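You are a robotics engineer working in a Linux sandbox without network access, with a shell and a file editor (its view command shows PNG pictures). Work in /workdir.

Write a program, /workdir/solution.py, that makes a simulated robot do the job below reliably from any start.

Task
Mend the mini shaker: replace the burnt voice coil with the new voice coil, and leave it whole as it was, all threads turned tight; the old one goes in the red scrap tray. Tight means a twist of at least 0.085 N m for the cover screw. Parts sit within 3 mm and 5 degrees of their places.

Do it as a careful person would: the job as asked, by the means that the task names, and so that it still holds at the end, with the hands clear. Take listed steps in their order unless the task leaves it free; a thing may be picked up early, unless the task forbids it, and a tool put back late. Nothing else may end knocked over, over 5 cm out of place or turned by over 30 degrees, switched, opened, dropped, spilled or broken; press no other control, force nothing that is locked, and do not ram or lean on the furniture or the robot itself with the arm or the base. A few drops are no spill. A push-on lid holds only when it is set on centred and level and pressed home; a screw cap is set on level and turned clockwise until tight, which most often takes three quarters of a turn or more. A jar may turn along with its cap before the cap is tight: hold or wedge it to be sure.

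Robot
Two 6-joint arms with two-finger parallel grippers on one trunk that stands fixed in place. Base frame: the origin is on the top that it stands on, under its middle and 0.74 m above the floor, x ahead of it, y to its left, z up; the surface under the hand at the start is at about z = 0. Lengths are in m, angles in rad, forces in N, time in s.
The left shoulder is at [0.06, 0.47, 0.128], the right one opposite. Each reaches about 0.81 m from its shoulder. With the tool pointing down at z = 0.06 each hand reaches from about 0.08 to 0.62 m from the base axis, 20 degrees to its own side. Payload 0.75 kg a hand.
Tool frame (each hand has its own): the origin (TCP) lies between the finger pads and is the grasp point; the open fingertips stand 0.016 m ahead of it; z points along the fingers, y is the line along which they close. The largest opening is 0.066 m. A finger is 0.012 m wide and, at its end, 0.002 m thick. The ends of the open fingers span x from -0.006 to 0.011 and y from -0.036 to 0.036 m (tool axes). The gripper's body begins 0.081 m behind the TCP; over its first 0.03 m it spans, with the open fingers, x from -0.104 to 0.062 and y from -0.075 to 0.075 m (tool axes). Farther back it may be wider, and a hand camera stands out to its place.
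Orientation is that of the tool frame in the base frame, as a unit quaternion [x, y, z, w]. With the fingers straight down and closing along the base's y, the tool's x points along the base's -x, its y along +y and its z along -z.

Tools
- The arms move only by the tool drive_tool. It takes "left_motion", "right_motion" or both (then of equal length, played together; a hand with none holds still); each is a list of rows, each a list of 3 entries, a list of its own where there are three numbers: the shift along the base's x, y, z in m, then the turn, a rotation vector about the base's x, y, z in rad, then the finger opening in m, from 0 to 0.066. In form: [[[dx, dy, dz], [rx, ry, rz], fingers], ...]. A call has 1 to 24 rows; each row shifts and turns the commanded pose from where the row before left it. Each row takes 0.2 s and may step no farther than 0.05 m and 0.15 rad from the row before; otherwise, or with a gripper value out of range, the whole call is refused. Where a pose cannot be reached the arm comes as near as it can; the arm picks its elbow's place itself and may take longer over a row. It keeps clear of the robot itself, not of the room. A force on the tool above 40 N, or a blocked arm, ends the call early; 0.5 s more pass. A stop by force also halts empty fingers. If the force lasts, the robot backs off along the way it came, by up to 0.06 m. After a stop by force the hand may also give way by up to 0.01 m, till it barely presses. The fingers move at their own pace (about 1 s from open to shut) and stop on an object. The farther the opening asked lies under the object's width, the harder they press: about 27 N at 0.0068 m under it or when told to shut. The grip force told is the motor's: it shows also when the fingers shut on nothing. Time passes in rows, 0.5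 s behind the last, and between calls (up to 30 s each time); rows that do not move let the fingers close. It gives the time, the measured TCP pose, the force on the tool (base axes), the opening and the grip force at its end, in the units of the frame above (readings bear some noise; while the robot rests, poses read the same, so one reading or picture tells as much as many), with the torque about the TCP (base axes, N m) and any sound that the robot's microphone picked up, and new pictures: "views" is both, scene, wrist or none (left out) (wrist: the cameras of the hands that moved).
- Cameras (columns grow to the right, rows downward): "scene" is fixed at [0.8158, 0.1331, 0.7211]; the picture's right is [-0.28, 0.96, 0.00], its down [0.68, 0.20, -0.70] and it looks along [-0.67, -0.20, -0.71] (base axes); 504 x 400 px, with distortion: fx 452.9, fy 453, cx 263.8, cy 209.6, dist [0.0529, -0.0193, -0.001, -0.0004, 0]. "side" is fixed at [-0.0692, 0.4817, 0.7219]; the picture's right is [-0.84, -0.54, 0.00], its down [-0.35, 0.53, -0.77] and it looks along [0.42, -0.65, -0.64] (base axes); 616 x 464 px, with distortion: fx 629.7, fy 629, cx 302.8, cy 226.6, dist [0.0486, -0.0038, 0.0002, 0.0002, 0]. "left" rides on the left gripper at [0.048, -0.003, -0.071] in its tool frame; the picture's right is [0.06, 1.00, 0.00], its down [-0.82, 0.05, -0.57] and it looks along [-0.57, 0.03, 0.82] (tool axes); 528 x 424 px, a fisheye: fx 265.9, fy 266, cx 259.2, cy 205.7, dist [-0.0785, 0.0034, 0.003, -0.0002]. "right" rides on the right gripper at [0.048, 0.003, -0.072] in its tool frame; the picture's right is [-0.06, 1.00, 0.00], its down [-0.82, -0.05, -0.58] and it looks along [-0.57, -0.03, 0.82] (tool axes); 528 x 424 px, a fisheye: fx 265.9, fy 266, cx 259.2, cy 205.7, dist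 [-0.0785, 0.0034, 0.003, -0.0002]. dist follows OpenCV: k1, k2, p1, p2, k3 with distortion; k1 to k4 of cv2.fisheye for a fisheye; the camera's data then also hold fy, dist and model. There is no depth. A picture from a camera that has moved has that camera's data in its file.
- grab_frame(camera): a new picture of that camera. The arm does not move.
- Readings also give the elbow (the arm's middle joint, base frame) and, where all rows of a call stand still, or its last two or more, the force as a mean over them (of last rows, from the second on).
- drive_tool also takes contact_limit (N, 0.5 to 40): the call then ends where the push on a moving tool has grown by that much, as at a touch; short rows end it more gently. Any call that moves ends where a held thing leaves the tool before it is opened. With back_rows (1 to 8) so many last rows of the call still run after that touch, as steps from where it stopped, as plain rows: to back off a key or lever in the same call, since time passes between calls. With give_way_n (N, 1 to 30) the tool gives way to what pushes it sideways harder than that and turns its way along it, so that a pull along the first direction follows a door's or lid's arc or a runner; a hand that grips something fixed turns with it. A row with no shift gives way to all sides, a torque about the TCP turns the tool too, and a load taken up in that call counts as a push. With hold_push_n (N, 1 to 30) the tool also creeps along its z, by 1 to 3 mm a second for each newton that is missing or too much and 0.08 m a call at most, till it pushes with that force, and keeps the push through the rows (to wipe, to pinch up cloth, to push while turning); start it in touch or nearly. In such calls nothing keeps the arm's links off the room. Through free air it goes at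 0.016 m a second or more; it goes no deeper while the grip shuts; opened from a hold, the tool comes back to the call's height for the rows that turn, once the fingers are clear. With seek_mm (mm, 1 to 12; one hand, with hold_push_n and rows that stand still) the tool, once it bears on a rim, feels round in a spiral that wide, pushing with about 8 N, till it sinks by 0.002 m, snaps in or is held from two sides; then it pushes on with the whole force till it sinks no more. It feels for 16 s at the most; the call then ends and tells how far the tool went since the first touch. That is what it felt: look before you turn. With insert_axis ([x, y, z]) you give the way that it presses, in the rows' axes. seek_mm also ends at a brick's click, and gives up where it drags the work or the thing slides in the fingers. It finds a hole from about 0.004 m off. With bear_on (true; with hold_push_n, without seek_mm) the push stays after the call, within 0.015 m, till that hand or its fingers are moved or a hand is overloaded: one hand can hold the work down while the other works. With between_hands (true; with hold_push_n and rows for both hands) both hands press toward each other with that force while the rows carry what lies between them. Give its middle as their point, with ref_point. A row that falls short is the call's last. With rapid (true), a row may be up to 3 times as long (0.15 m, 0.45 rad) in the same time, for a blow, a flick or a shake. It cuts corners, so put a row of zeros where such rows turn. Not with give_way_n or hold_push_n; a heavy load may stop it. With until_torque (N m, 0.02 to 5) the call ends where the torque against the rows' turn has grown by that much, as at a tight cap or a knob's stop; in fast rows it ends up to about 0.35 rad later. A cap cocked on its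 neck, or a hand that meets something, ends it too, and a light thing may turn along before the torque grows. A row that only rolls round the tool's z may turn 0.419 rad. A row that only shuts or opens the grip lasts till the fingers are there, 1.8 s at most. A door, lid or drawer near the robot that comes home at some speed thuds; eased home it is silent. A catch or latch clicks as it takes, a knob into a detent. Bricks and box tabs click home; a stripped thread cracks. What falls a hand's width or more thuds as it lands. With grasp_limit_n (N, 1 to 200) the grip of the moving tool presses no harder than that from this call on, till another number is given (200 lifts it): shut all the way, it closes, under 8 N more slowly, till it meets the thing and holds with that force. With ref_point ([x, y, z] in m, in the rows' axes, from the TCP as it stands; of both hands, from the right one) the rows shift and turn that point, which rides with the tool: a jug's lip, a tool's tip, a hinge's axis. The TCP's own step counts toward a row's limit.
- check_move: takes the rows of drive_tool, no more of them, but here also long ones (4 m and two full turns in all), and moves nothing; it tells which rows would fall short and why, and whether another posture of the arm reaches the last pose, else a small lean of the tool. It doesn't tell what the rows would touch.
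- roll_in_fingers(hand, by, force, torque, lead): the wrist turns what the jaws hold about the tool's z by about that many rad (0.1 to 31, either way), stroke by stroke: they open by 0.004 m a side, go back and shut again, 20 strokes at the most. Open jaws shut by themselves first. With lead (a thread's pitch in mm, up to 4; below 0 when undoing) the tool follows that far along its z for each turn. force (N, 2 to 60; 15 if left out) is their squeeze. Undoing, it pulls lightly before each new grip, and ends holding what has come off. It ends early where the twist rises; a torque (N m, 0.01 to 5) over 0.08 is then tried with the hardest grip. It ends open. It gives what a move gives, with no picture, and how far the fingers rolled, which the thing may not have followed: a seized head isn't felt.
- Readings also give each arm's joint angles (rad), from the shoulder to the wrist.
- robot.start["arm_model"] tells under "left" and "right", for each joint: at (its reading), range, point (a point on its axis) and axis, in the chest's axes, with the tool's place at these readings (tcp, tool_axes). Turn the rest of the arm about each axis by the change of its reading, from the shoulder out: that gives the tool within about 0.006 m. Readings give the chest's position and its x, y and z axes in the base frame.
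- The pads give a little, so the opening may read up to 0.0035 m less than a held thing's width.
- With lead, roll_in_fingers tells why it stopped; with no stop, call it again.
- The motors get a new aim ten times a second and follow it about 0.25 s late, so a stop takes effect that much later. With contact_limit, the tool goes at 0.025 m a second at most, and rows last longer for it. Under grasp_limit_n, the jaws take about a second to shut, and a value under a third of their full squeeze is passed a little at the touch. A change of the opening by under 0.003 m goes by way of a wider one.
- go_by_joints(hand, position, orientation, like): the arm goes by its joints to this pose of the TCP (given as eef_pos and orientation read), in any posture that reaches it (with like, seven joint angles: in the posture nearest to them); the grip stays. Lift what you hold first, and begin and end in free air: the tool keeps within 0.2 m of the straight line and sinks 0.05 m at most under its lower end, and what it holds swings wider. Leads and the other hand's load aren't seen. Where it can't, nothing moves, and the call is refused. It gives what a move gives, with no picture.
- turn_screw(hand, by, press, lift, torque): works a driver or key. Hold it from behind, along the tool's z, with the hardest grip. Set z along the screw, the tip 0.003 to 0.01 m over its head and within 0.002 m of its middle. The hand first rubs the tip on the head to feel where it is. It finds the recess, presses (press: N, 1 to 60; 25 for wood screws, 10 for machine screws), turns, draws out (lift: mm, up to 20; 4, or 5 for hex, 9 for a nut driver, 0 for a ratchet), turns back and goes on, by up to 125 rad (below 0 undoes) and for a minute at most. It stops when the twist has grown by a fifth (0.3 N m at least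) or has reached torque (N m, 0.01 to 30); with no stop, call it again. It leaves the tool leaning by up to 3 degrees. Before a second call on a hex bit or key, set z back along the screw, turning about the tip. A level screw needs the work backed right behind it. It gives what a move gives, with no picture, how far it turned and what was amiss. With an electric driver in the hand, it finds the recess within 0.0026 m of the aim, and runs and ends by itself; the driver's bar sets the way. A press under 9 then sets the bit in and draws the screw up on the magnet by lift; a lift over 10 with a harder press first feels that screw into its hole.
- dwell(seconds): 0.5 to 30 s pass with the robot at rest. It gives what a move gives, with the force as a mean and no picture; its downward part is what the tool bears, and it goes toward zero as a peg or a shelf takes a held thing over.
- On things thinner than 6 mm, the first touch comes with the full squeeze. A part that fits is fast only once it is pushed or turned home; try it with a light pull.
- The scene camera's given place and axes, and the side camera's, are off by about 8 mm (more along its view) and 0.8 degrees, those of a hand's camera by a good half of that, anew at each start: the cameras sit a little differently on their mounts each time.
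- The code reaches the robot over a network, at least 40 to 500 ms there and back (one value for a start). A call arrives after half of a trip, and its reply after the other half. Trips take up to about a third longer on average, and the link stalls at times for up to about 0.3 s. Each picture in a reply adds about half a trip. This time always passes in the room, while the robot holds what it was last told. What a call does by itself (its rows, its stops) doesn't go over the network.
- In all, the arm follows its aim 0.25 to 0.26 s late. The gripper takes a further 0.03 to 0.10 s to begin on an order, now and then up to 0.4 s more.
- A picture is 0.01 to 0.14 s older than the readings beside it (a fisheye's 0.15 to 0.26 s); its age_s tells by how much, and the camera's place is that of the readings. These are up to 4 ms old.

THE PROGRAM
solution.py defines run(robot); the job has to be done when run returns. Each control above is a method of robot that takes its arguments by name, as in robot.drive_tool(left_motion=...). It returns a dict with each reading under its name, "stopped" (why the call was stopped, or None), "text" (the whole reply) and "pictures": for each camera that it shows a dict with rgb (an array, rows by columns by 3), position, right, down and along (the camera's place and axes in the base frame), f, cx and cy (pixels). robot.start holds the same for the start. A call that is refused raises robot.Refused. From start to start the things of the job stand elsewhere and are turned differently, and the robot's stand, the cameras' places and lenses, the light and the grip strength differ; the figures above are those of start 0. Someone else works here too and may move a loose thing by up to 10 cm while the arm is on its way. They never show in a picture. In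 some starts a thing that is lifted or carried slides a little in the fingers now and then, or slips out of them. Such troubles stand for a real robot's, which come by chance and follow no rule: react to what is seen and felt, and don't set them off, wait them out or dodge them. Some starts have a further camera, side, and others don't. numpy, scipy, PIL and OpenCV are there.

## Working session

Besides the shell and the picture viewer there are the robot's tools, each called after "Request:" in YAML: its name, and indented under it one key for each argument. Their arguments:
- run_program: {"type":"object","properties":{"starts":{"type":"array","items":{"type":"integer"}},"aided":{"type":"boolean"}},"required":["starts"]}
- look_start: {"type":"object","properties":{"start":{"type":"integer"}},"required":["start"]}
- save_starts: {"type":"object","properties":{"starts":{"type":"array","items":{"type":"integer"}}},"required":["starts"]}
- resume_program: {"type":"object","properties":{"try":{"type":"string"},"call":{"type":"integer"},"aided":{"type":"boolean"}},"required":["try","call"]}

Start 0 reads:
time: 0.0
left_eef_pos: [0.3407, 0.0886, 0.2296]
left_orientation: [0.003, 1.0, 0.007, -0.005]
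left_contact_force: [0.3, -0.3, -0.2]
left_wrist_torque: [0.04, 0.02, 0.03]
left_gripper_width: 0.0659
left_gripper_force: 0.1
left_joint angles: [0.935, 0.442, 0.0, 0.942, 0.002, 1.775, 0.929]
left_elbow: [0.1683, 0.323, 0.3741]
right_eef_pos: [0.3163, -0.1556, 0.2309]
right_orientation: [-0.002, 1.0, -0.006, -0.005]
right_contact_force: [-0.4, 0.4, 0.0]
right_wrist_torque: [0.0, -0.03, 0.01]
right_gripper_width: 0.0659
right_gripper_force: 0.1
right_joint angles: [0.887, 0.169, 0.0, 1.344, 0.0, 1.644, 0.881]
right_elbow: [0.1291, -0.3851, 0.414]
chest position: [-0.0001, -0.0002, 0.128]
chest axes: [[1.0, -0.0004, 0.0], [0.0004, 1.0, 0.0], [0.0, 0.0, 1.0]]
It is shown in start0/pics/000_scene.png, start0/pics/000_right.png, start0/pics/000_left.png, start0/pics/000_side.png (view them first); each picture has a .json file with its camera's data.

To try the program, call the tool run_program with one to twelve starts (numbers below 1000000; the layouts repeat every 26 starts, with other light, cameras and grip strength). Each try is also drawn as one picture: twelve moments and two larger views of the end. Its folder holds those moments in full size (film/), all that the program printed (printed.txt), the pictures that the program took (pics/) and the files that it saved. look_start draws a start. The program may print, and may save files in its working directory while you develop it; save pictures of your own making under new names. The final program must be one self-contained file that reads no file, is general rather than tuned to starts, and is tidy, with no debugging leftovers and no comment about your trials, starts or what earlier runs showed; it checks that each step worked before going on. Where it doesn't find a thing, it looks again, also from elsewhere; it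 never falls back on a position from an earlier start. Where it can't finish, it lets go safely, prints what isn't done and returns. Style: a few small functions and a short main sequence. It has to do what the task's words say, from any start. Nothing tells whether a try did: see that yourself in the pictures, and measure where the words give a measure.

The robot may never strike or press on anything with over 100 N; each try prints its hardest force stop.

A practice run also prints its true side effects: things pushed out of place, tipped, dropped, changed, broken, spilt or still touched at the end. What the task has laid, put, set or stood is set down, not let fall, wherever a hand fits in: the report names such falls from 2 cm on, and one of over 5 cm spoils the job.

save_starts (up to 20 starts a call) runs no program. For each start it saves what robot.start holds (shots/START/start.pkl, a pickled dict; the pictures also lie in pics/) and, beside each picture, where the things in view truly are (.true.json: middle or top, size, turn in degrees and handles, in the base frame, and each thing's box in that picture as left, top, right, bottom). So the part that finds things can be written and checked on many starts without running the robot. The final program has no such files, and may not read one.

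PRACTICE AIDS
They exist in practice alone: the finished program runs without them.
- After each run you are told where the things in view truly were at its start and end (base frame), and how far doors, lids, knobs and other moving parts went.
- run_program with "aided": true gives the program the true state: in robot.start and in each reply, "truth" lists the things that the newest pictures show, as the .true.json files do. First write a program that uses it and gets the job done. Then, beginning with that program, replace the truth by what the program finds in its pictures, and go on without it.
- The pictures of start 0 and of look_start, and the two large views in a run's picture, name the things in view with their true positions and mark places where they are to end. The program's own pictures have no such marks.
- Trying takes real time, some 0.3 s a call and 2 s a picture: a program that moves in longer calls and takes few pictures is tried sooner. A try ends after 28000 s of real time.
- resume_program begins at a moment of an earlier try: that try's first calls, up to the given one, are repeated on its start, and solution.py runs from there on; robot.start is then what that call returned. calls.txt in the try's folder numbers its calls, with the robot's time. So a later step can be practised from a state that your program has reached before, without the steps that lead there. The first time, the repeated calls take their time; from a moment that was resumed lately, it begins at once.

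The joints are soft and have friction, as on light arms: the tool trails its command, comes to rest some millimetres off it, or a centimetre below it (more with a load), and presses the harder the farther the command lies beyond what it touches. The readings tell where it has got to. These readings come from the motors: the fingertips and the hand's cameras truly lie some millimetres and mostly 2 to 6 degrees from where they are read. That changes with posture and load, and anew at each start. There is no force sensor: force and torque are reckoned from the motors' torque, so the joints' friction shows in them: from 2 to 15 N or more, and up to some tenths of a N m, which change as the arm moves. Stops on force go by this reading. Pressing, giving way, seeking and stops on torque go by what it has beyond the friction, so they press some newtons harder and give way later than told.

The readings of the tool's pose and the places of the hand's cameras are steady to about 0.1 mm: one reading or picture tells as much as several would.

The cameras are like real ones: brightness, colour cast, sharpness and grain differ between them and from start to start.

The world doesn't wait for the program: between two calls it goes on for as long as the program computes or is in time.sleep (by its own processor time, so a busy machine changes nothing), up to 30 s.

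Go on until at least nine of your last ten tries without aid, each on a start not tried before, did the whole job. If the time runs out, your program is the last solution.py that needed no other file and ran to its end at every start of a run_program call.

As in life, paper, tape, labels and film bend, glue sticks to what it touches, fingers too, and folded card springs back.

```bash
cd /workdir; ls -laR . | head -50; cat start0/pics/*.json; nproc; free -g; python3 -c "import sys, cv2, numpy, scipy; print(sys.version, cv2.__version__, numpy.__version__, scipy.__version__)"
```

```text
.:
total 16
drwxr-xr-x  4 agent agent 4096 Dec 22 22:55 .
drwxr-xr-x 22 root  root  4096 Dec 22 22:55 ..
drwxr-xr-x  2 agent agent 4096 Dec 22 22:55 pics
drwxr-xr-x  3 agent agent 4096 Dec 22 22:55 start0

./pics:
total 8
drwxr-xr-x 2 agent agent 4096 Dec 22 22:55 .
drwxr-xr-x 4 agent agent 4096 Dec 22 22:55 ..

./start0:
total 12
drwxr-xr-x 3 agent agent 4096 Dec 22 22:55 .
drwxr-xr-x 4 agent agent 4096 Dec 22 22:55 ..
drwxr-xr-x 2 agent agent 4096 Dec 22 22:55 pics

./start0/pics:
total 1484
drwxr-xr-x 2 agent agent   4096 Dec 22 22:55 .
drwxr-xr-x 3 agent agent   4096 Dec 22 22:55 ..
-rw-r--r-- 1 agent agent    273 Jan  1  1970 000_left.json
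-rw-r--r-- 1 agent agent 390069 Jan  1  1970 000_left.png
-rw-r--r-- 1 agent agent    276 Jan  1  1970 000_right.json
-rw-r--r-- 1 agent agent 314783 Jan  1  1970 000_right.png
-rw-r--r-- 1 agent agent    277 Jan  1  1970 000_scene.json
-rw-r--r-- 1 agent agent 310252 Jan  1  1970 000_scene.png
-rw-r--r-- 1 agent agent    277 Jan  1  1970 000_side.json
-rw-r--r-- 1 agent agent 472916 Jan  1  1970 000_side.png
{"position": [0.2934, 0.0857, 0.3011], "right": [-0.0526, 0.9985, 0.0134], "down": [0.8236, 0.0358, 0.566], "along": [0.5647, 0.0408, -0.8243], "f": 265.9, "cx": 259.2, "cy": 205.7, "fy": 266.0, "dist": [-0.0785, 0.0034, 0.003, -0.0002], "model": "fisheye", "age_s": 0.219}{"position": [0.2694, -0.1519, 0.3026], "right": [0.0566, 0.9983, -0.0127], "down": [0.8228, -0.0394, 0.567], "along": [0.5655, -0.0426, -0.8236], "f": 265.9, "cx": 259.2, "cy": 205.7, "fy": 266.0, "dist": [-0.0785, 0.0034, 0.003, -0.0002], "model": "fisheye", "age_s": 0.171}{"position": [0.8158, 0.1331, 0.7211], "right": [-0.2828, 0.9592, 0.0], "down": [0.6837, 0.2016, -0.7014], "along": [-0.6727, -0.1983, -0.7128], "f": 452.9, "cx": 263.8, "cy": 209.6, "fy": 453.0, "dist": [0.0529, -0.0193, -0.001, -0.0004, 0], "model": "radial", "age_s": 0.037}{"position": [-0.0692, 0.4817, 0.7219], "right": [-0.8396, -0.5432, 0.0], "down": [-0.3456, 0.5341, -0.7716], "along": [0.4192, -0.6478, -0.6361], "f": 629.7, "cx": 302.8, "cy": 226.6, "fy": 629.0, "dist": [0.0486, -0.0038, 0.0002, 0.0002, 0], "model": "radial", "age_s": 0.05}2
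               total        used        free      shared  buff/cache   available
Mem:               3           0           3           0           0           3
Swap:              0           0           0
3.13.15 (main, Aug  5 2026, 12:25:43) [GCC 15.3.0] 4.12.0 2.3.5 1.16.1
```

View /workdir/start0/pics/000_scene.png

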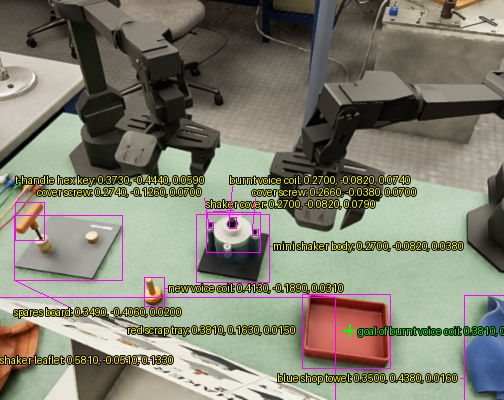

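View /workdir/start0/pics/000_side.png

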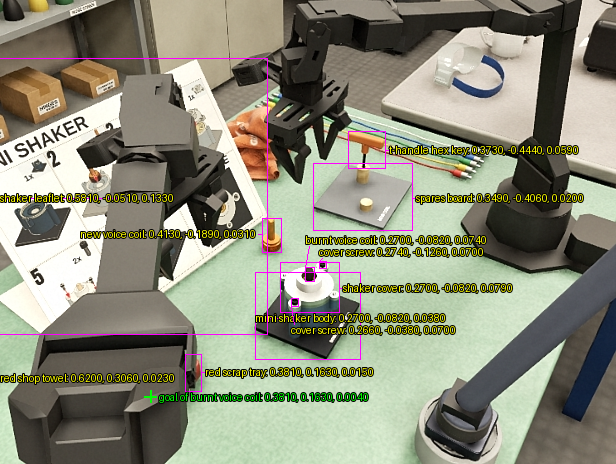

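View /workdir/start0/pics/000_left.png

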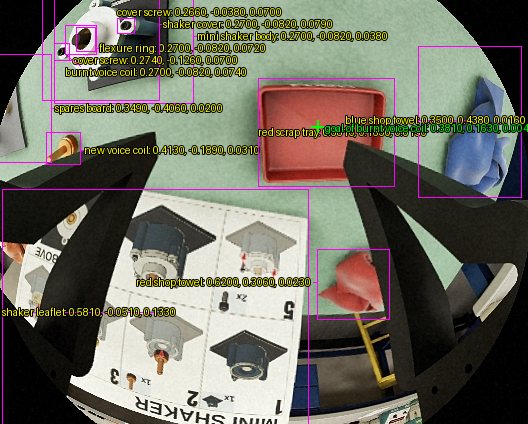

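View /workdir/start0/pics/000_right.png

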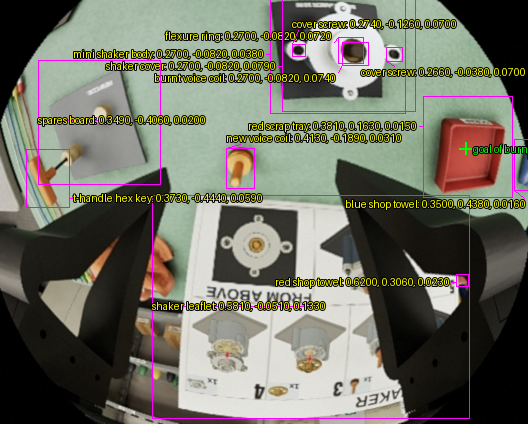

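Request:
save_starts:
  starts: [0,1,2,3,4,5,6,7,8,9,10,11,12,13,14,15,16,17,18,19]

```text
shots/0: start.pkl, pics/000_scene.true.json, pics/000_right.true.json, pics/000_left.true.json, pics/000_side.true.json
shots/1: start.pkl, pics/000_scene.true.json, pics/000_right.true.json, pics/000_left.true.json, pics/000_side.true.json
shots/2: start.pkl, pics/000_scene.true.json, pics/000_right.true.json, pics/000_left.true.json, pics/000_side.true.json
shots/3: start.pkl, pics/000_scene.true.json, pics/000_right.true.json, pics/000_left.true.json, pics/000_side.true.json
shots/4: start.pkl, pics/000_scene.true.json, pics/000_right.true.json, pics/000_left.true.json, pics/000_side.true.json
shots/5: start.pkl, pics/000_scene.true.json, pics/000_right.true.json, pics/000_left.true.json, pics/000_side.true.json
shots/6: start.pkl, pics/000_scene.true.json, pics/000_right.true.json, pics/000_left.true.json, pics/000_side.true.json
shots/7: start.pkl, pics/000_scene.true.json, pics/000_right.true.json, pics/000_left.true.json, pics/000_side.true.json
shots/8: start.pkl, pics/000_scene.true.json, pics/000_right.true.json, pics/000_left.true.json, pics/000_side.true.json
shots/9: start.pkl, pics/000_scene.true.json, pics/000_right.true.json, pics/000_left.true.json, pics/000_side.true.json
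shots/10: start.pkl, pics/000_scene.true.json, pics/000_right.true.json, pics/000_left.true.json, pics/000_side.true.json
shots/11: start.pkl, pics/000_scene.true.json, pics/000_right.true.json, pics/000_left.true.json, pics/000_side.true.json
shots/12: start.pkl, pics/000_scene.true.json, pics/000_right.true.json, pics/000_left.true.json, pics/000_side.true.json
shots/13: start.pkl, pics/000_scene.true.json, pics/000_right.true.json, pics/000_left.true.json, pics/000_side.true.json
shots/14: start.pkl, pics/000_scene.true.json, pics/000_right.true.json, pics/000_left.true.json, pics/000_side.true.json
shots/15: start.pkl, pics/000_scene.true.json, pics/000_right.true.json, pics/000_left.true.json, pics/000_side.true.json
shots/16: start.pkl, pics/000_scene.true.json, pics/000_right.true.json, pics/000_left.true.json, pics/000_side.true.json
shots/17: start.pkl, pics/000_scene.true.json, pics/000_right.true.json, pics/000_left.true.json, pics/000_side.true.json
shots/18: start.pkl, pics/000_scene.true.json, pics/000_right.true.json, pics/000_left.true.json, pics/000_side.true.json
shots/19: start.pkl, pics/000_scene.true.json, pics/000_right.true.json, pics/000_left.true.json, pics/000_side.true.json
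```

Request:
save_starts:
  starts: [20,21,22,23,24,25]

```text
shots/20: start.pkl, pics/000_scene.true.json, pics/000_right.true.json, pics/000_left.true.json, pics/000_side.true.json
shots/21: start.pkl, pics/000_scene.true.json, pics/000_right.true.json, pics/000_left.true.json, pics/000_side.true.json
shots/22: start.pkl, pics/000_scene.true.json, pics/000_right.true.json, pics/000_left.true.json, pics/000_side.true.json
shots/23: start.pkl, pics/000_scene.true.json, pics/000_right.true.json, pics/000_left.true.json, pics/000_side.true.json
shots/24: start.pkl, pics/000_scene.true.json, pics/000_right.true.json, pics/000_left.true.json, pics/000_side.true.json
shots/25: start.pkl, pics/000_scene.true.json, pics/000_right.true.json, pics/000_left.true.json, pics/000_side.true.json
```

```bash
cd /workdir; ls shots/0 shots/0/pics; cat shots/0/pics/000_right.true.json; echo; cat shots/0/pics/000_scene.true.json; python3 -c "
import pickle
s=pickle.load(open('shots/0/start.pkl','rb'))
for k,v in s.items():
    if k=='pictures':
        for c,p in v.items(): print(c,{a:(b if a!='rgb' else b.shape) for a,b in p.items()})
    else: print(k,':',v)
"
```

```text
shots/0:
pics
start.pkl

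shots/0/pics:
000_left.json
000_left.png
000_left.true.json
000_right.json
000_right.png
000_right.true.json
000_scene.json
000_scene.png
000_scene.true.json
000_side.json
000_side.png
000_side.true.json
{"time_s": 0.0, "things": [{"name": "mini shaker body", "centre": [0.27, -0.082, 0.038], "size": [0.12, 0.12, 0.076], "yaw": -85.0, "tilt": 0, "foot_top_z": [0.0, 0.076], "box": [270, -10, 405, 113]}, {"name": "new voice coil", "centre": [0.413, -0.189, 0.031], "size": [0.03, 0.03, 0.061], "yaw": -14.0, "tilt": 0, "foot_top_z": [0.0, 0.061], "box": [226, 148, 254, 188]}, {"name": "flexure ring", "centre": [0.27, -0.082, 0.072], "size": [0.055, 0.055, 0.02], "yaw": -85.0, "tilt": 0, "foot_top_z": [0.062, 0.082], "box": [338, 37, 363, 63]}, {"name": "shaker cover", "centre": [0.27, -0.082, 0.079], "size": [0.106, 0.095, 0.024], "yaw": -85.0, "tilt": 0, "foot_top_z": [0.067, 0.091], "box": [282, -5, 415, 111]}, {"name": "cover screw", "centre": [0.266, -0.038, 0.07], "size": [0.01, 0.01, 0.021], "yaw": -85.0, "tilt": 0, "foot_top_z": [0.06, 0.081], "box": [386, 47, 402, 61]}, {"name": "cover screw", "centre": [0.274, -0.126, 0.07], "size": [0.01, 0.01, 0.021], "yaw": -85.0, "tilt": 0, "foot_top_z": [0.06, 0.081], "box": [292, 44, 305, 56]}, {"name": "burnt voice coil", "centre": [0.27, -0.082, 0.074], "size": [0.03, 0.03, 0.061], "yaw": -85.0, "tilt": 0, "foot_top_z": [0.043, 0.104], "box": [342, 42, 368, 65]}, {"name": "red scrap tray", "top": [0.381, 0.163, 0.004], "size": [0.126, 0.096], "yaw": -81.0}, {"name": "red scrap tray", "centre": [0.381, 0.163, 0.015], "size": [0.14, 0.11, 0.03], "yaw": -81.0, "tilt": 0, "foot_top_z": [0.0, 0.03], "box": [423, 96, 512, 197]}, {"name": "shaker leaflet", "centre": [0.581, -0.051, 0.133], "size": [0.42, 0.193, 0.265], "yaw": -96.0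, "tilt": 0, "foot_top_z": [0.0, 0.265], "box": [152, 195, 469, 418]}, {"name": "t-handle hex key", "centre": [0.373, -0.444, 0.059], "size": [0.072, 0.016, 0.102], "yaw": 6.0, "tilt": 0, "foot_top_z": [0.008, 0.11], "box": [26, 149, 69, 207]}, {"name": "spares board", "centre": [0.349, -0.406, 0.02], "size": [0.16, 0.14, 0.04], "yaw": -84.0, "tilt": 0, "foot_top_z": [0.0, 0.04], "box": [38, 60, 160, 184]}, {"name": "blue shop towel", "centre": [0.35, 0.438, 0.016], "corners": [[0.426, 0.376, 0.006], [0.412, 0.504, 0.001], [0.229, 0.484, 0.001], [0.235, 0.4, 0.016]], "top_z": 0.059, "own_corners": [[0.361, 0.476, 0.001], [0.429, 0.432, 0.019], [0.403, 0.453, 0.019], [0.229, 0.484, 0.001]], "lies_open": 0.29, "box": [514, 139, 534, 190]}, {"name": "red shop towel", "centre": [0.62, 0.306, 0.023], "corners": [[0.677, 0.224, 0.001], [0.67, 0.355, 0.008], [0.576, 0.405, 0.001], [0.561, 0.255, 0.015]], "top_z": 0.07, "own_corners": [[0.692, 0.294, 0.011], [0.677, 0.224, 0.001], [0.648, 0.249, 0.02], [0.576, 0.405, 0.001]], "lies_open": 0.21, "box": [456, 274, 468, 286]}]}
{"time_s": 0.0, "things": [{"name": "mini shaker body", "centre": [0.27, -0.082, 0.038], "size": [0.12, 0.12, 0.076], "yaw": -85.0, "tilt": 0, "foot_top_z": [0.0, 0.076], "box": [196, 214, 269, 282]}, {"name": "new voice coil", "centre": [0.413, -0.189, 0.031], "size": [0.03, 0.03, 0.061], "yaw": -14.0, "tilt": 0, "foot_top_z": [0.0, 0.061], "box": [144, 277, 164, 306]}, {"name": "flexure ring", "centre": [0.27, -0.082, 0.072], "size": [0.055, 0.055, 0.02], "yaw": -85.0, "tilt": 0, "foot_top_z": [0.062, 0.082]}, {"name": "shaker cover", "centre": [0.27, -0.082, 0.079], "size": [0.106, 0.095, 0.024], "yaw": -85.0, "tilt": 0, "foot_top_z": [0.067, 0.091], "box": [206, 212, 260, 252]}, {"name": "cover screw", "centre":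 [0.266, -0.038, 0.07], "size": [0.01, 0.01, 0.021], "yaw": -85.0, "tilt": 0, "foot_top_z": [0.06, 0.081], "box": [252, 229, 258, 235]}, {"name": "cover screw", "centre": [0.274, -0.126, 0.07], "size": [0.01, 0.01, 0.021], "yaw": -85.0, "tilt": 0, "foot_top_z": [0.06, 0.081], "box": [208, 222, 213, 228]}, {"name": "burnt voice coil", "centre": [0.27, -0.082, 0.074], "size": [0.03, 0.03, 0.061], "yaw": -85.0, "tilt": 0, "foot_top_z": [0.043, 0.104], "box": [229, 217, 236, 228]}, {"name": "red scrap tray", "top": [0.381, 0.163, 0.004], "size": [0.126, 0.096], "yaw": -81.0}, {"name": "red scrap tray", "centre": [0.381, 0.163, 0.015], "size": [0.14, 0.11, 0.03], "yaw": -81.0, "tilt": 0, "foot_top_z": [0.0, 0.03], "box": [302, 294, 390, 368]}, {"name": "shaker leaflet", "centre": [0.581, -0.051, 0.133], "size": [0.42, 0.193, 0.265], "yaw": -96.0, "tilt": 0, "foot_top_z": [0.0, 0.265], "box": [-8, 297, 335, 422]}, {"name": "t-handle hex key", "centre": [0.373, -0.444, 0.059], "size": [0.072, 0.016, 0.102], "yaw": 6.0, "tilt": 0, "foot_top_z": [0.008, 0.11], "box": [15, 202, 44, 240]}, {"name": "spares board", "centre": [0.349, -0.406, 0.02], "size": [0.16, 0.14, 0.04], "yaw": -84.0, "tilt": 0, "foot_top_z": [0.0, 0.04], "box": [14, 215, 122, 280]}, {"name": "blue shop towel", "centre": [0.35, 0.438, 0.016], "corners": [[0.426, 0.376, 0.006], [0.412, 0.504, 0.001], [0.229, 0.484, 0.001], [0.235, 0.4, 0.016]], "top_z": 0.059, "own_corners": [[0.361, 0.476, 0.001], [0.429, 0.432, 0.019], [0.403, 0.453, 0.019], [0.229, 0.484, 0.001]], "lies_open": 0.29, "box": [464, 295, 535, 413]}, {"name": "red shop towel", "centre": [0.62, 0.306, 0.023], "corners": [[0.677, 0.224, 0.001], [0.67, 0.355, 0.008], [0.576, 0.405, 0.001], [0.561, 0.255, 0.015]], "top_z": 0.07, "own_corners": [[0.692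, 0.294, 0.011], [0.677, 0.224, 0.001], [0.648, 0.249, 0.02], [0.576, 0.405, 0.001]], "lies_open": 0.21}]}stopped : None
text : time: 0.0
left_eef_pos: [0.3407, 0.0886, 0.2296]
left_orientation: [0.003, 1.0, 0.007, -0.005]
left_contact_force: [0.3, -0.3, -0.2]
left_wrist_torque: [0.04, 0.02, 0.03]
left_gripper_width: 0.0659
left_gripper_force: 0.1
left_joint angles: [0.935, 0.442, 0.0, 0.942, 0.002, 1.775, 0.929]
left_elbow: [0.1683, 0.323, 0.3741]
right_eef_pos: [0.3163, -0.1556, 0.2309]
right_orientation: [-0.002, 1.0, -0.006, -0.005]
right_contact_force: [-0.4, 0.4, 0.0]
right_wrist_torque: [0.0, -0.03, 0.01]
right_gripper_width: 0.0659
right_gripper_force: 0.1
right_joint angles: [0.887, 0.169, 0.0, 1.344, 0.0, 1.644, 0.881]
right_elbow: [0.1291, -0.3851, 0.414]
chest position: [-0.0001, -0.0002, 0.128]
chest axes: [[1.0, -0.0004, 0.0], [0.0004, 1.0, 0.0], [0.0, 0.0, 1.0]]
time : 0.0
left_eef_pos : [0.3407, 0.0886, 0.2296]
left_orientation : [0.003, 1.0, 0.007, -0.005]
left_contact_force : [0.3, -0.3, -0.2]
left_wrist_torque : [0.04, 0.02, 0.03]
left_gripper_width : 0.0659
left_gripper_force : 0.1
left_joint angles : [0.935, 0.442, 0.0, 0.942, 0.002, 1.775, 0.929]
left_elbow : [0.1683, 0.323, 0.3741]
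right_eef_pos : [0.3163, -0.1556, 0.2309]
right_orientation : [-0.002, 1.0, -0.006, -0.005]
right_contact_force : [-0.4, 0.4, 0.0]
right_wrist_torque : [0.0, -0.03, 0.01]
right_gripper_width : 0.0659
right_gripper_force : 0.1
right_joint angles : [0.887, 0.169, 0.0, 1.344, 0.0, 1.644, 0.881]
right_elbow : [0.1291, -0.3851, 0.414]
chest position : [-0.0001, -0.0002, 0.128]
chest axes : [[1.0, -0.0004, 0.0], [0.0004, 1.0, 0.0], [0.0, 0.0, 1.0]]
scene {'position': array([0.8158, 0.1331, 0.7211]), 'right': array([-0.2828,  0.9592,  0.    ]), 'down': array([ 0.6837,  0.2016, -0.7014]), 'along': array([-0.6727, -0.1983, -0.7128]), 'f': 452.9, 'cx': 263.8, 'cy': 209.6, 'fy': 453.0, 'dist': array([ 0.0529, -0.0193, -0.001 , -0.0004,  0.    ]), 'model': 'radial', 'age_s': 0.037, 'rgb': (400, 504, 3)}
right {'position': array([ 0.2694, -0.1519,  0.3026]), 'right': array([ 0.0566,  0.9983, -0.0127]), 'down': array([ 0.8228, -0.0394,  0.567 ]), 'along': array([ 0.5655, -0.0426, -0.8236]), 'f': 265.9, 'cx': 259.2, 'cy': 205.7, 'fy': 266.0, 'dist': array([-0.0785,  0.0034,  0.003 , -0.0002]), 'model': 'fisheye', 'age_s': 0.171, 'rgb': (424, 528, 3)}
left {'position': array([0.2934, 0.0857, 0.3011]), 'right': array([-0.0526,  0.9985,  0.0134]), 'down': array([0.8236, 0.0358, 0.566 ]), 'along': array([ 0.5647,  0.0408, -0.8243]), 'f': 265.9, 'cx': 259.2, 'cy': 205.7, 'fy': 266.0, 'dist': array([-0.0785,  0.0034,  0.003 , -0.0002]), 'model': 'fisheye', 'age_s': 0.219, 'rgb': (424, 528, 3)}
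side {'position': array([-0.0692,  0.4817,  0.7219]), 'right': array([-0.8396, -0.5432,  0.    ]), 'down': array([-0.3456,  0.5341, -0.7716]), 'along': array([ 0.4192, -0.6478, -0.6361]), 'f': 629.7, 'cx': 302.8, 'cy': 226.6, 'fy': 629.0, 'dist': array([ 0.0486, -0.0038,  0.0002,  0.0002,  0.    ]), 'model': 'radial', 'age_s': 0.05, 'rgb': (464, 616, 3)}
arm_model : {'left': {'at': [0.93532, 0.44209, 0.0, 0.94161, 0.00122, 1.77552, 0.92869], 'range': [[-3.05433, 3.05433], [-1.81514, 1.22173], [0.0, 0.0], [0.03491, 3.10669], [-3.05433, 3.05433], [-1.8326, 2.19911], [-3.05433, 3.05433]], 'point': [[0.06, 0.47, -0.048], [0.06, 0.47, 0.0], [0.06, 0.47, 0.0], [0.1681, 0.3234, 0.2457], [0.2848, 0.1653, 0.2829], [0.3431, 0.0862, 0.3015], [0.3419, 0.0876, 0.1968]], 'axis': [[0.0, 0.0, -1.0], [0.8048, 0.5936, 0.0], [0.0, 0.0, 0.0], [0.8048, 0.5936, 0.0], [-0.5832, 0.7907, -0.186], [0.8049, 0.5934, -0.0012], [0.0114, -0.0135, 0.9998]], 'slides': [False, False, False, False, False, False, False], 'tcp': [0.3409, 0.0889, 0.1018], 'tool_axes': [[-0.9999, 0.006, 0.0107], [0.0062, 0.9999, 0.0134], [-0.0106, 0.0135, -0.9999]]}, 'right': {'at': [0.8868, 0.16982, 0.0, 1.3439, 0.00087, 1.6434, 0.88191], 'range': [[-3.05433, 3.05433], [-1.81514, 1.22173], [0.0, 0.0], [0.03491, 3.10669], [-3.05433, 3.05433], [-1.8326, 2.19911], [-3.05433, 3.05433]], 'point': [[0.06, -0.47, -0.048], [0.06, -0.47, 0.0], [0.06, -0.47, 0.0], [0.1291, -0.3852, 0.2857], [0.2553, -0.2304, 0.297], [0.3184, -0.153, 0.3027], [0.3173, -0.1542, 0.198]], 'axis': [[0.0, 0.0, 1.0], [-0.7751, 0.6318, 0.0], [0.0, 0.0, 0.0], [-0.7751, 0.6318, 0.0], [0.6308, 0.7738, 0.057], [-0.7751, 0.6318, 0.0008], [-0.0104, -0.0115, -0.9999]], 'slides': [False, False, False, False, False, False, False], 'tcp': [0.3164, -0.1553, 0.103], 'tool_axes':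 [[-0.9999, -0.0042, 0.0097], [-0.0043, 0.9999, -0.0115], [-0.0096, -0.0115, -0.9999]]}}
```

```bash
cd /workdir; mkdir -p tmp; cat > tmp/ov.py <<'E'
import json,glob,numpy as np
from PIL import Image
for s in range(26):
    T={}
    for c in ['scene','side','left','right']:
        try: d=json.load(open(f'shots/{s}/pics/000_{c}.true.json'))
        except: continue
        for t in d['things']:
            if 'centre' in t: T.setdefault(t['name'],[]); 
            if 'centre' in t and not any(t['centre']==u['centre'] for u in T[t['name']]): T[t['name']].append(t)
    o=f'{s:2d} '
    for n in ['mini shaker body','new voice coil','red scrap tray','t-handle hex key','spares board','shaker leaflet']:
        for t in T.get(n,[]): o+=f"{n[:6]} {t['centre'][0]:.3f},{t['centre'][1]:.3f},{t['centre'][2]:.3f}@{t['yaw']:.0f} | "
    print(o, [k for k in T if k not in ['mini shaker body','new voice coil','red scrap tray','t-handle hex key','spares board','shaker leaflet','flexure ring','shaker cover','cover screw','burnt voice coil']])
ims=[Image.open(f'shots/{s}/pics/000_scene.png') for s in range(26)]
print([i.size for i in ims])
for k in range(3):
    W=Image.new('RGB',(504*3,400*3))
    for j,i in enumerate(ims[k*9:k*9+9]): W.paste(i.resize((504,400)),((j%3)*504,(j//3)*400))
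    W.save(f'tmp/sc{k}.png')
E
python3 tmp/ov.py
```

```text
 0 mini s 0.270,-0.082,0.038@-85 | new vo 0.413,-0.189,0.031@-14 | red sc 0.381,0.163,0.015@-81 | t-hand 0.373,-0.444,0.059@6 | spares 0.349,-0.406,0.020@-84 | shaker 0.581,-0.051,0.133@-96 |  ['blue shop towel', 'red shop towel']
 1 mini s 0.320,-0.047,0.038@-74 | new vo 0.219,-0.269,0.031@-129 | red sc 0.416,0.288,0.015@-73 | t-hand 0.386,-0.364,0.059@-23 | spares 0.383,-0.320,0.020@-113 | shaker 0.626,0.029,0.133@-90 |  ['blue shop towel', 'red shop towel', 'orange t-shirt']
 2 mini s 0.306,-0.099,0.038@-134 | new vo 0.218,-0.283,0.012@170 | red sc 0.342,0.258,0.015@-86 | t-hand 0.379,-0.379,0.059@4 | spares 0.357,-0.340,0.020@-86 | shaker 0.580,-0.046,0.133@-88 |  ['blue shop towel', 'red shop towel']
 3 mini s 0.316,-0.108,0.038@-53 | new vo 0.318,-0.187,0.016@8 | red sc 0.242,0.074,0.015@-173 | t-hand 0.318,-0.366,0.059@5 | spares 0.295,-0.328,0.020@-85 | shaker 0.571,-0.011,0.133@-90 |  ['red shop towel', 'orange t-shirt', 'red plug']
 4 mini s 0.286,-0.109,0.038@-123 | new vo 0.375,-0.261,0.031@-23 | red sc 0.365,0.165,0.015@-121 | t-hand 0.376,-0.424,0.059@14 | spares 0.347,-0.390,0.020@-76 | shaker 0.587,-0.033,0.133@-82 |  ['orange t-shirt', 'red shop towel', 'blue shop towel', 'red lead']
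 5 mini s 0.359,-0.158,0.038@-99 | new vo 0.361,-0.045,0.031@-100 | red sc 0.379,0.267,0.015@-76 | t-hand 0.359,-0.428,0.059@-1 | spares 0.340,-0.388,0.020@-91 | shaker 0.595,-0.076,0.133@-88 |  ['orange t-shirt', 'red lead', 'yellow lead', 'green lead']
 6 mini s 0.383,-0.185,0.038@-87 | new vo 0.206,-0.325,0.012@98 | red sc 0.327,0.002,0.015@112 | t-hand 0.370,-0.405,0.059@0 | spares 0.350,-0.365,0.020@-90 | shaker 0.601,-0.088,0.133@-90 |  ['blue shop towel', 'red shop towel', 'red plug', 'orange t-shirt', 'yellow plug']
 7 mini s 0.301,-0.003,0.038@-78 | new vo 0.200,-0.236,0.031@-80 | red sc 0.306,0.339,0.015@-85 | t-hand 0.353,-0.298,0.059@-2 | spares 0.335,-0.257,0.020@-92 | shaker 0.556,0.027,0.133@-87 |  ['red shop towel', 'blue shop towel', 'orange t-shirt']
 8 mini s 0.330,-0.090,0.038@-58 | new vo 0.356,-0.283,0.039@172 | red sc 0.258,0.074,0.015@-177 | t-hand 0.343,-0.394,0.059@-6 | spares 0.328,-0.352,0.020@-96 | shaker 0.548,-0.024,0.133@-92 |  ['orange t-shirt', 'red lead', 'yellow lead', 'green lead']
 9 mini s 0.306,-0.020,0.038@-61 | new vo 0.347,-0.273,0.031@132 | red sc 0.342,0.218,0.015@-66 | t-hand 0.323,-0.436,0.059@-11 | spares 0.312,-0.392,0.020@-101 | shaker 0.614,-0.097,0.133@-87 |  ['blue shop towel', 'red shop towel']
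10 mini s 0.290,-0.147,0.038@-44 | new vo 0.378,-0.305,0.039@71 | red sc 0.307,0.179,0.015@-107 | t-hand 0.369,-0.377,0.059@16 | spares 0.338,-0.344,0.020@-74 | shaker 0.560,-0.061,0.133@-89 |  ['orange t-shirt', 'red lead', 'yellow lead', 'red shop towel']
11 mini s 0.318,0.073,0.038@-94 | new vo 0.385,-0.199,0.039@164 | red sc 0.300,0.374,0.015@-97 | t-hand 0.305,-0.265,0.059@-38 |  ['red lead', 'yellow lead', 'green lead', 'blue lead', 'white lead', 'red shop towel', 'orange t-shirt']
12 mini s 0.248,-0.021,0.038@-132 | new vo 0.318,-0.291,0.039@15 | red sc 0.294,0.246,0.015@-63 | t-hand 0.332,-0.347,0.059@-6 | spares 0.317,-0.305,0.020@-96 | shaker 0.571,-0.078,0.133@-92 |  ['red shop towel', 'blue shop towel', 'orange t-shirt']
13 mini s 0.204,-0.058,0.038@-49 | new vo 0.335,0.005,0.031@-169 | red sc 0.358,0.337,0.015@-105 | t-hand 0.378,-0.318,0.059@15 | spares 0.348,-0.285,0.020@-75 | shaker 0.557,0.048,0.133@-94 |  ['orange t-shirt', 'red shop towel', 'red lead', 'yellow lead']
14 mini s 0.292,0.062,0.038@-55 | new vo 0.304,-0.184,0.031@146 | red sc 0.353,0.246,0.015@-86 | t-hand 0.359,-0.421,0.059@17 | spares 0.329,-0.388,0.020@-73 | shaker 0.591,-0.053,0.133@-84 |  ['blue shop towel', 'red shop towel']
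15 mini s 0.370,-0.158,0.038@-120 | new vo 0.412,-0.323,0.039@-119 | red sc 0.388,0.056,0.015@-50 | t-hand 0.425,-0.414,0.059@37 | spares 0.385,-0.394,0.020@-53 | shaker 0.605,0.004,0.133@-93 |  ['orange t-shirt', 'red plug', 'red lead', 'yellow plug']
16 mini s 0.214,0.053,0.038@-140 | new vo 0.216,-0.220,0.031@170 | red sc 0.325,0.249,0.015@-97 | t-hand 0.328,-0.433,0.059@-28 | spares 0.329,-0.388,0.020@-118 | shaker 0.542,0.004,0.133@-91 |  ['blue shop towel', 'red shop towel']
17 mini s 0.291,-0.087,0.038@-93 | new vo 0.433,-0.319,0.031@120 | red sc 0.378,0.216,0.015@-95 | t-hand 0.336,-0.439,0.059@-13 | spares 0.326,-0.395,0.020@-103 | shaker 0.584,-0.004,0.133@-85 |  ['blue shop towel', 'red shop towel']
18 mini s 0.394,-0.131,0.038@-113 | new vo 0.276,0.032,0.031@0 | red sc 0.390,0.211,0.015@-91 | t-hand 0.401,-0.368,0.059@5 | spares 0.377,-0.329,0.020@-85 | shaker 0.603,-0.033,0.133@-88 |  ['orange t-shirt', 'red shop towel', 'red lead', 'red plug']
19 mini s 0.323,-0.108,0.038@-50 | new vo 0.221,0.098,0.031@-98 | red sc 0.338,0.122,0.015@-117 | t-hand 0.346,-0.367,0.059@-3 | spares 0.329,-0.326,0.020@-93 | shaker 0.562,0.028,0.133@-89 |  ['red shop towel', 'orange t-shirt', 'red plug']
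20 mini s 0.279,-0.042,0.038@-117 | new vo 0.296,-0.345,0.039@61 | red sc 0.352,0.203,0.015@-115 | t-hand 0.370,-0.405,0.059@0 | spares 0.350,-0.365,0.020@-90 | shaker 0.617,-0.054,0.133@-91 |  ['blue shop towel', 'red shop towel']
21 mini s 0.410,-0.047,0.038@-62 | new vo 0.291,-0.385,0.039@82 | red sc 0.341,0.181,0.015@-102 | t-hand 0.350,-0.443,0.059@-7 | spares 0.335,-0.401,0.020@-97 | shaker 0.626,-0.038,0.133@-92 |  ['blue shop towel', 'red shop towel']
22 mini s 0.216,-0.008,0.038@-49 | new vo 0.171,-0.324,0.031@-127 | red sc 0.361,0.217,0.015@-81 | t-hand 0.352,-0.364,0.059@-13 | spares 0.342,-0.320,0.020@-103 | shaker 0.560,-0.092,0.133@-91 |  ['blue shop towel', 'red shop towel', 'orange t-shirt']
23 mini s 0.339,0.008,0.038@-112 | new vo 0.357,-0.221,0.031@-171 | red sc 0.373,0.235,0.015@-89 | t-hand 0.344,-0.449,0.059@-31 | spares 0.347,-0.404,0.020@-121 | shaker 0.609,-0.045,0.133@-96 |  ['blue shop towel', 'red shop towel']
24 mini s 0.301,0.054,0.038@-76 | new vo 0.195,-0.165,0.031@99 | red sc 0.314,0.234,0.015@-115 | t-hand 0.352,-0.346,0.059@8 | spares 0.326,-0.309,0.020@-82 | shaker 0.550,0.036,0.133@-83 |  ['blue shop towel', 'red shop towel']
25 mini s 0.192,-0.129,0.038@-66 | new vo 0.326,-0.095,0.031@-146 | red sc 0.334,0.115,0.015@-131 | t-hand 0.336,-0.381,0.059@7 | spares 0.311,-0.344,0.020@-83 | shaker 0.565,-0.046,0.133@-90 |  ['red plug', 'yellow plug', 'red lead', 'yellow lead']
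[(504, 400), (504, 400), (504, 400), (504, 400), (504, 400), (504, 400), (504, 400), (504, 400), (504, 400), (504, 400), (504, 400), (504, 400), (504, 400), (504, 400), (504, 400), (504, 400), (504, 400), (504, 400), (504, 400), (504, 400), (504, 400), (504, 400), (504, 400), (504, 400), (504, 400), (504, 400)]
```

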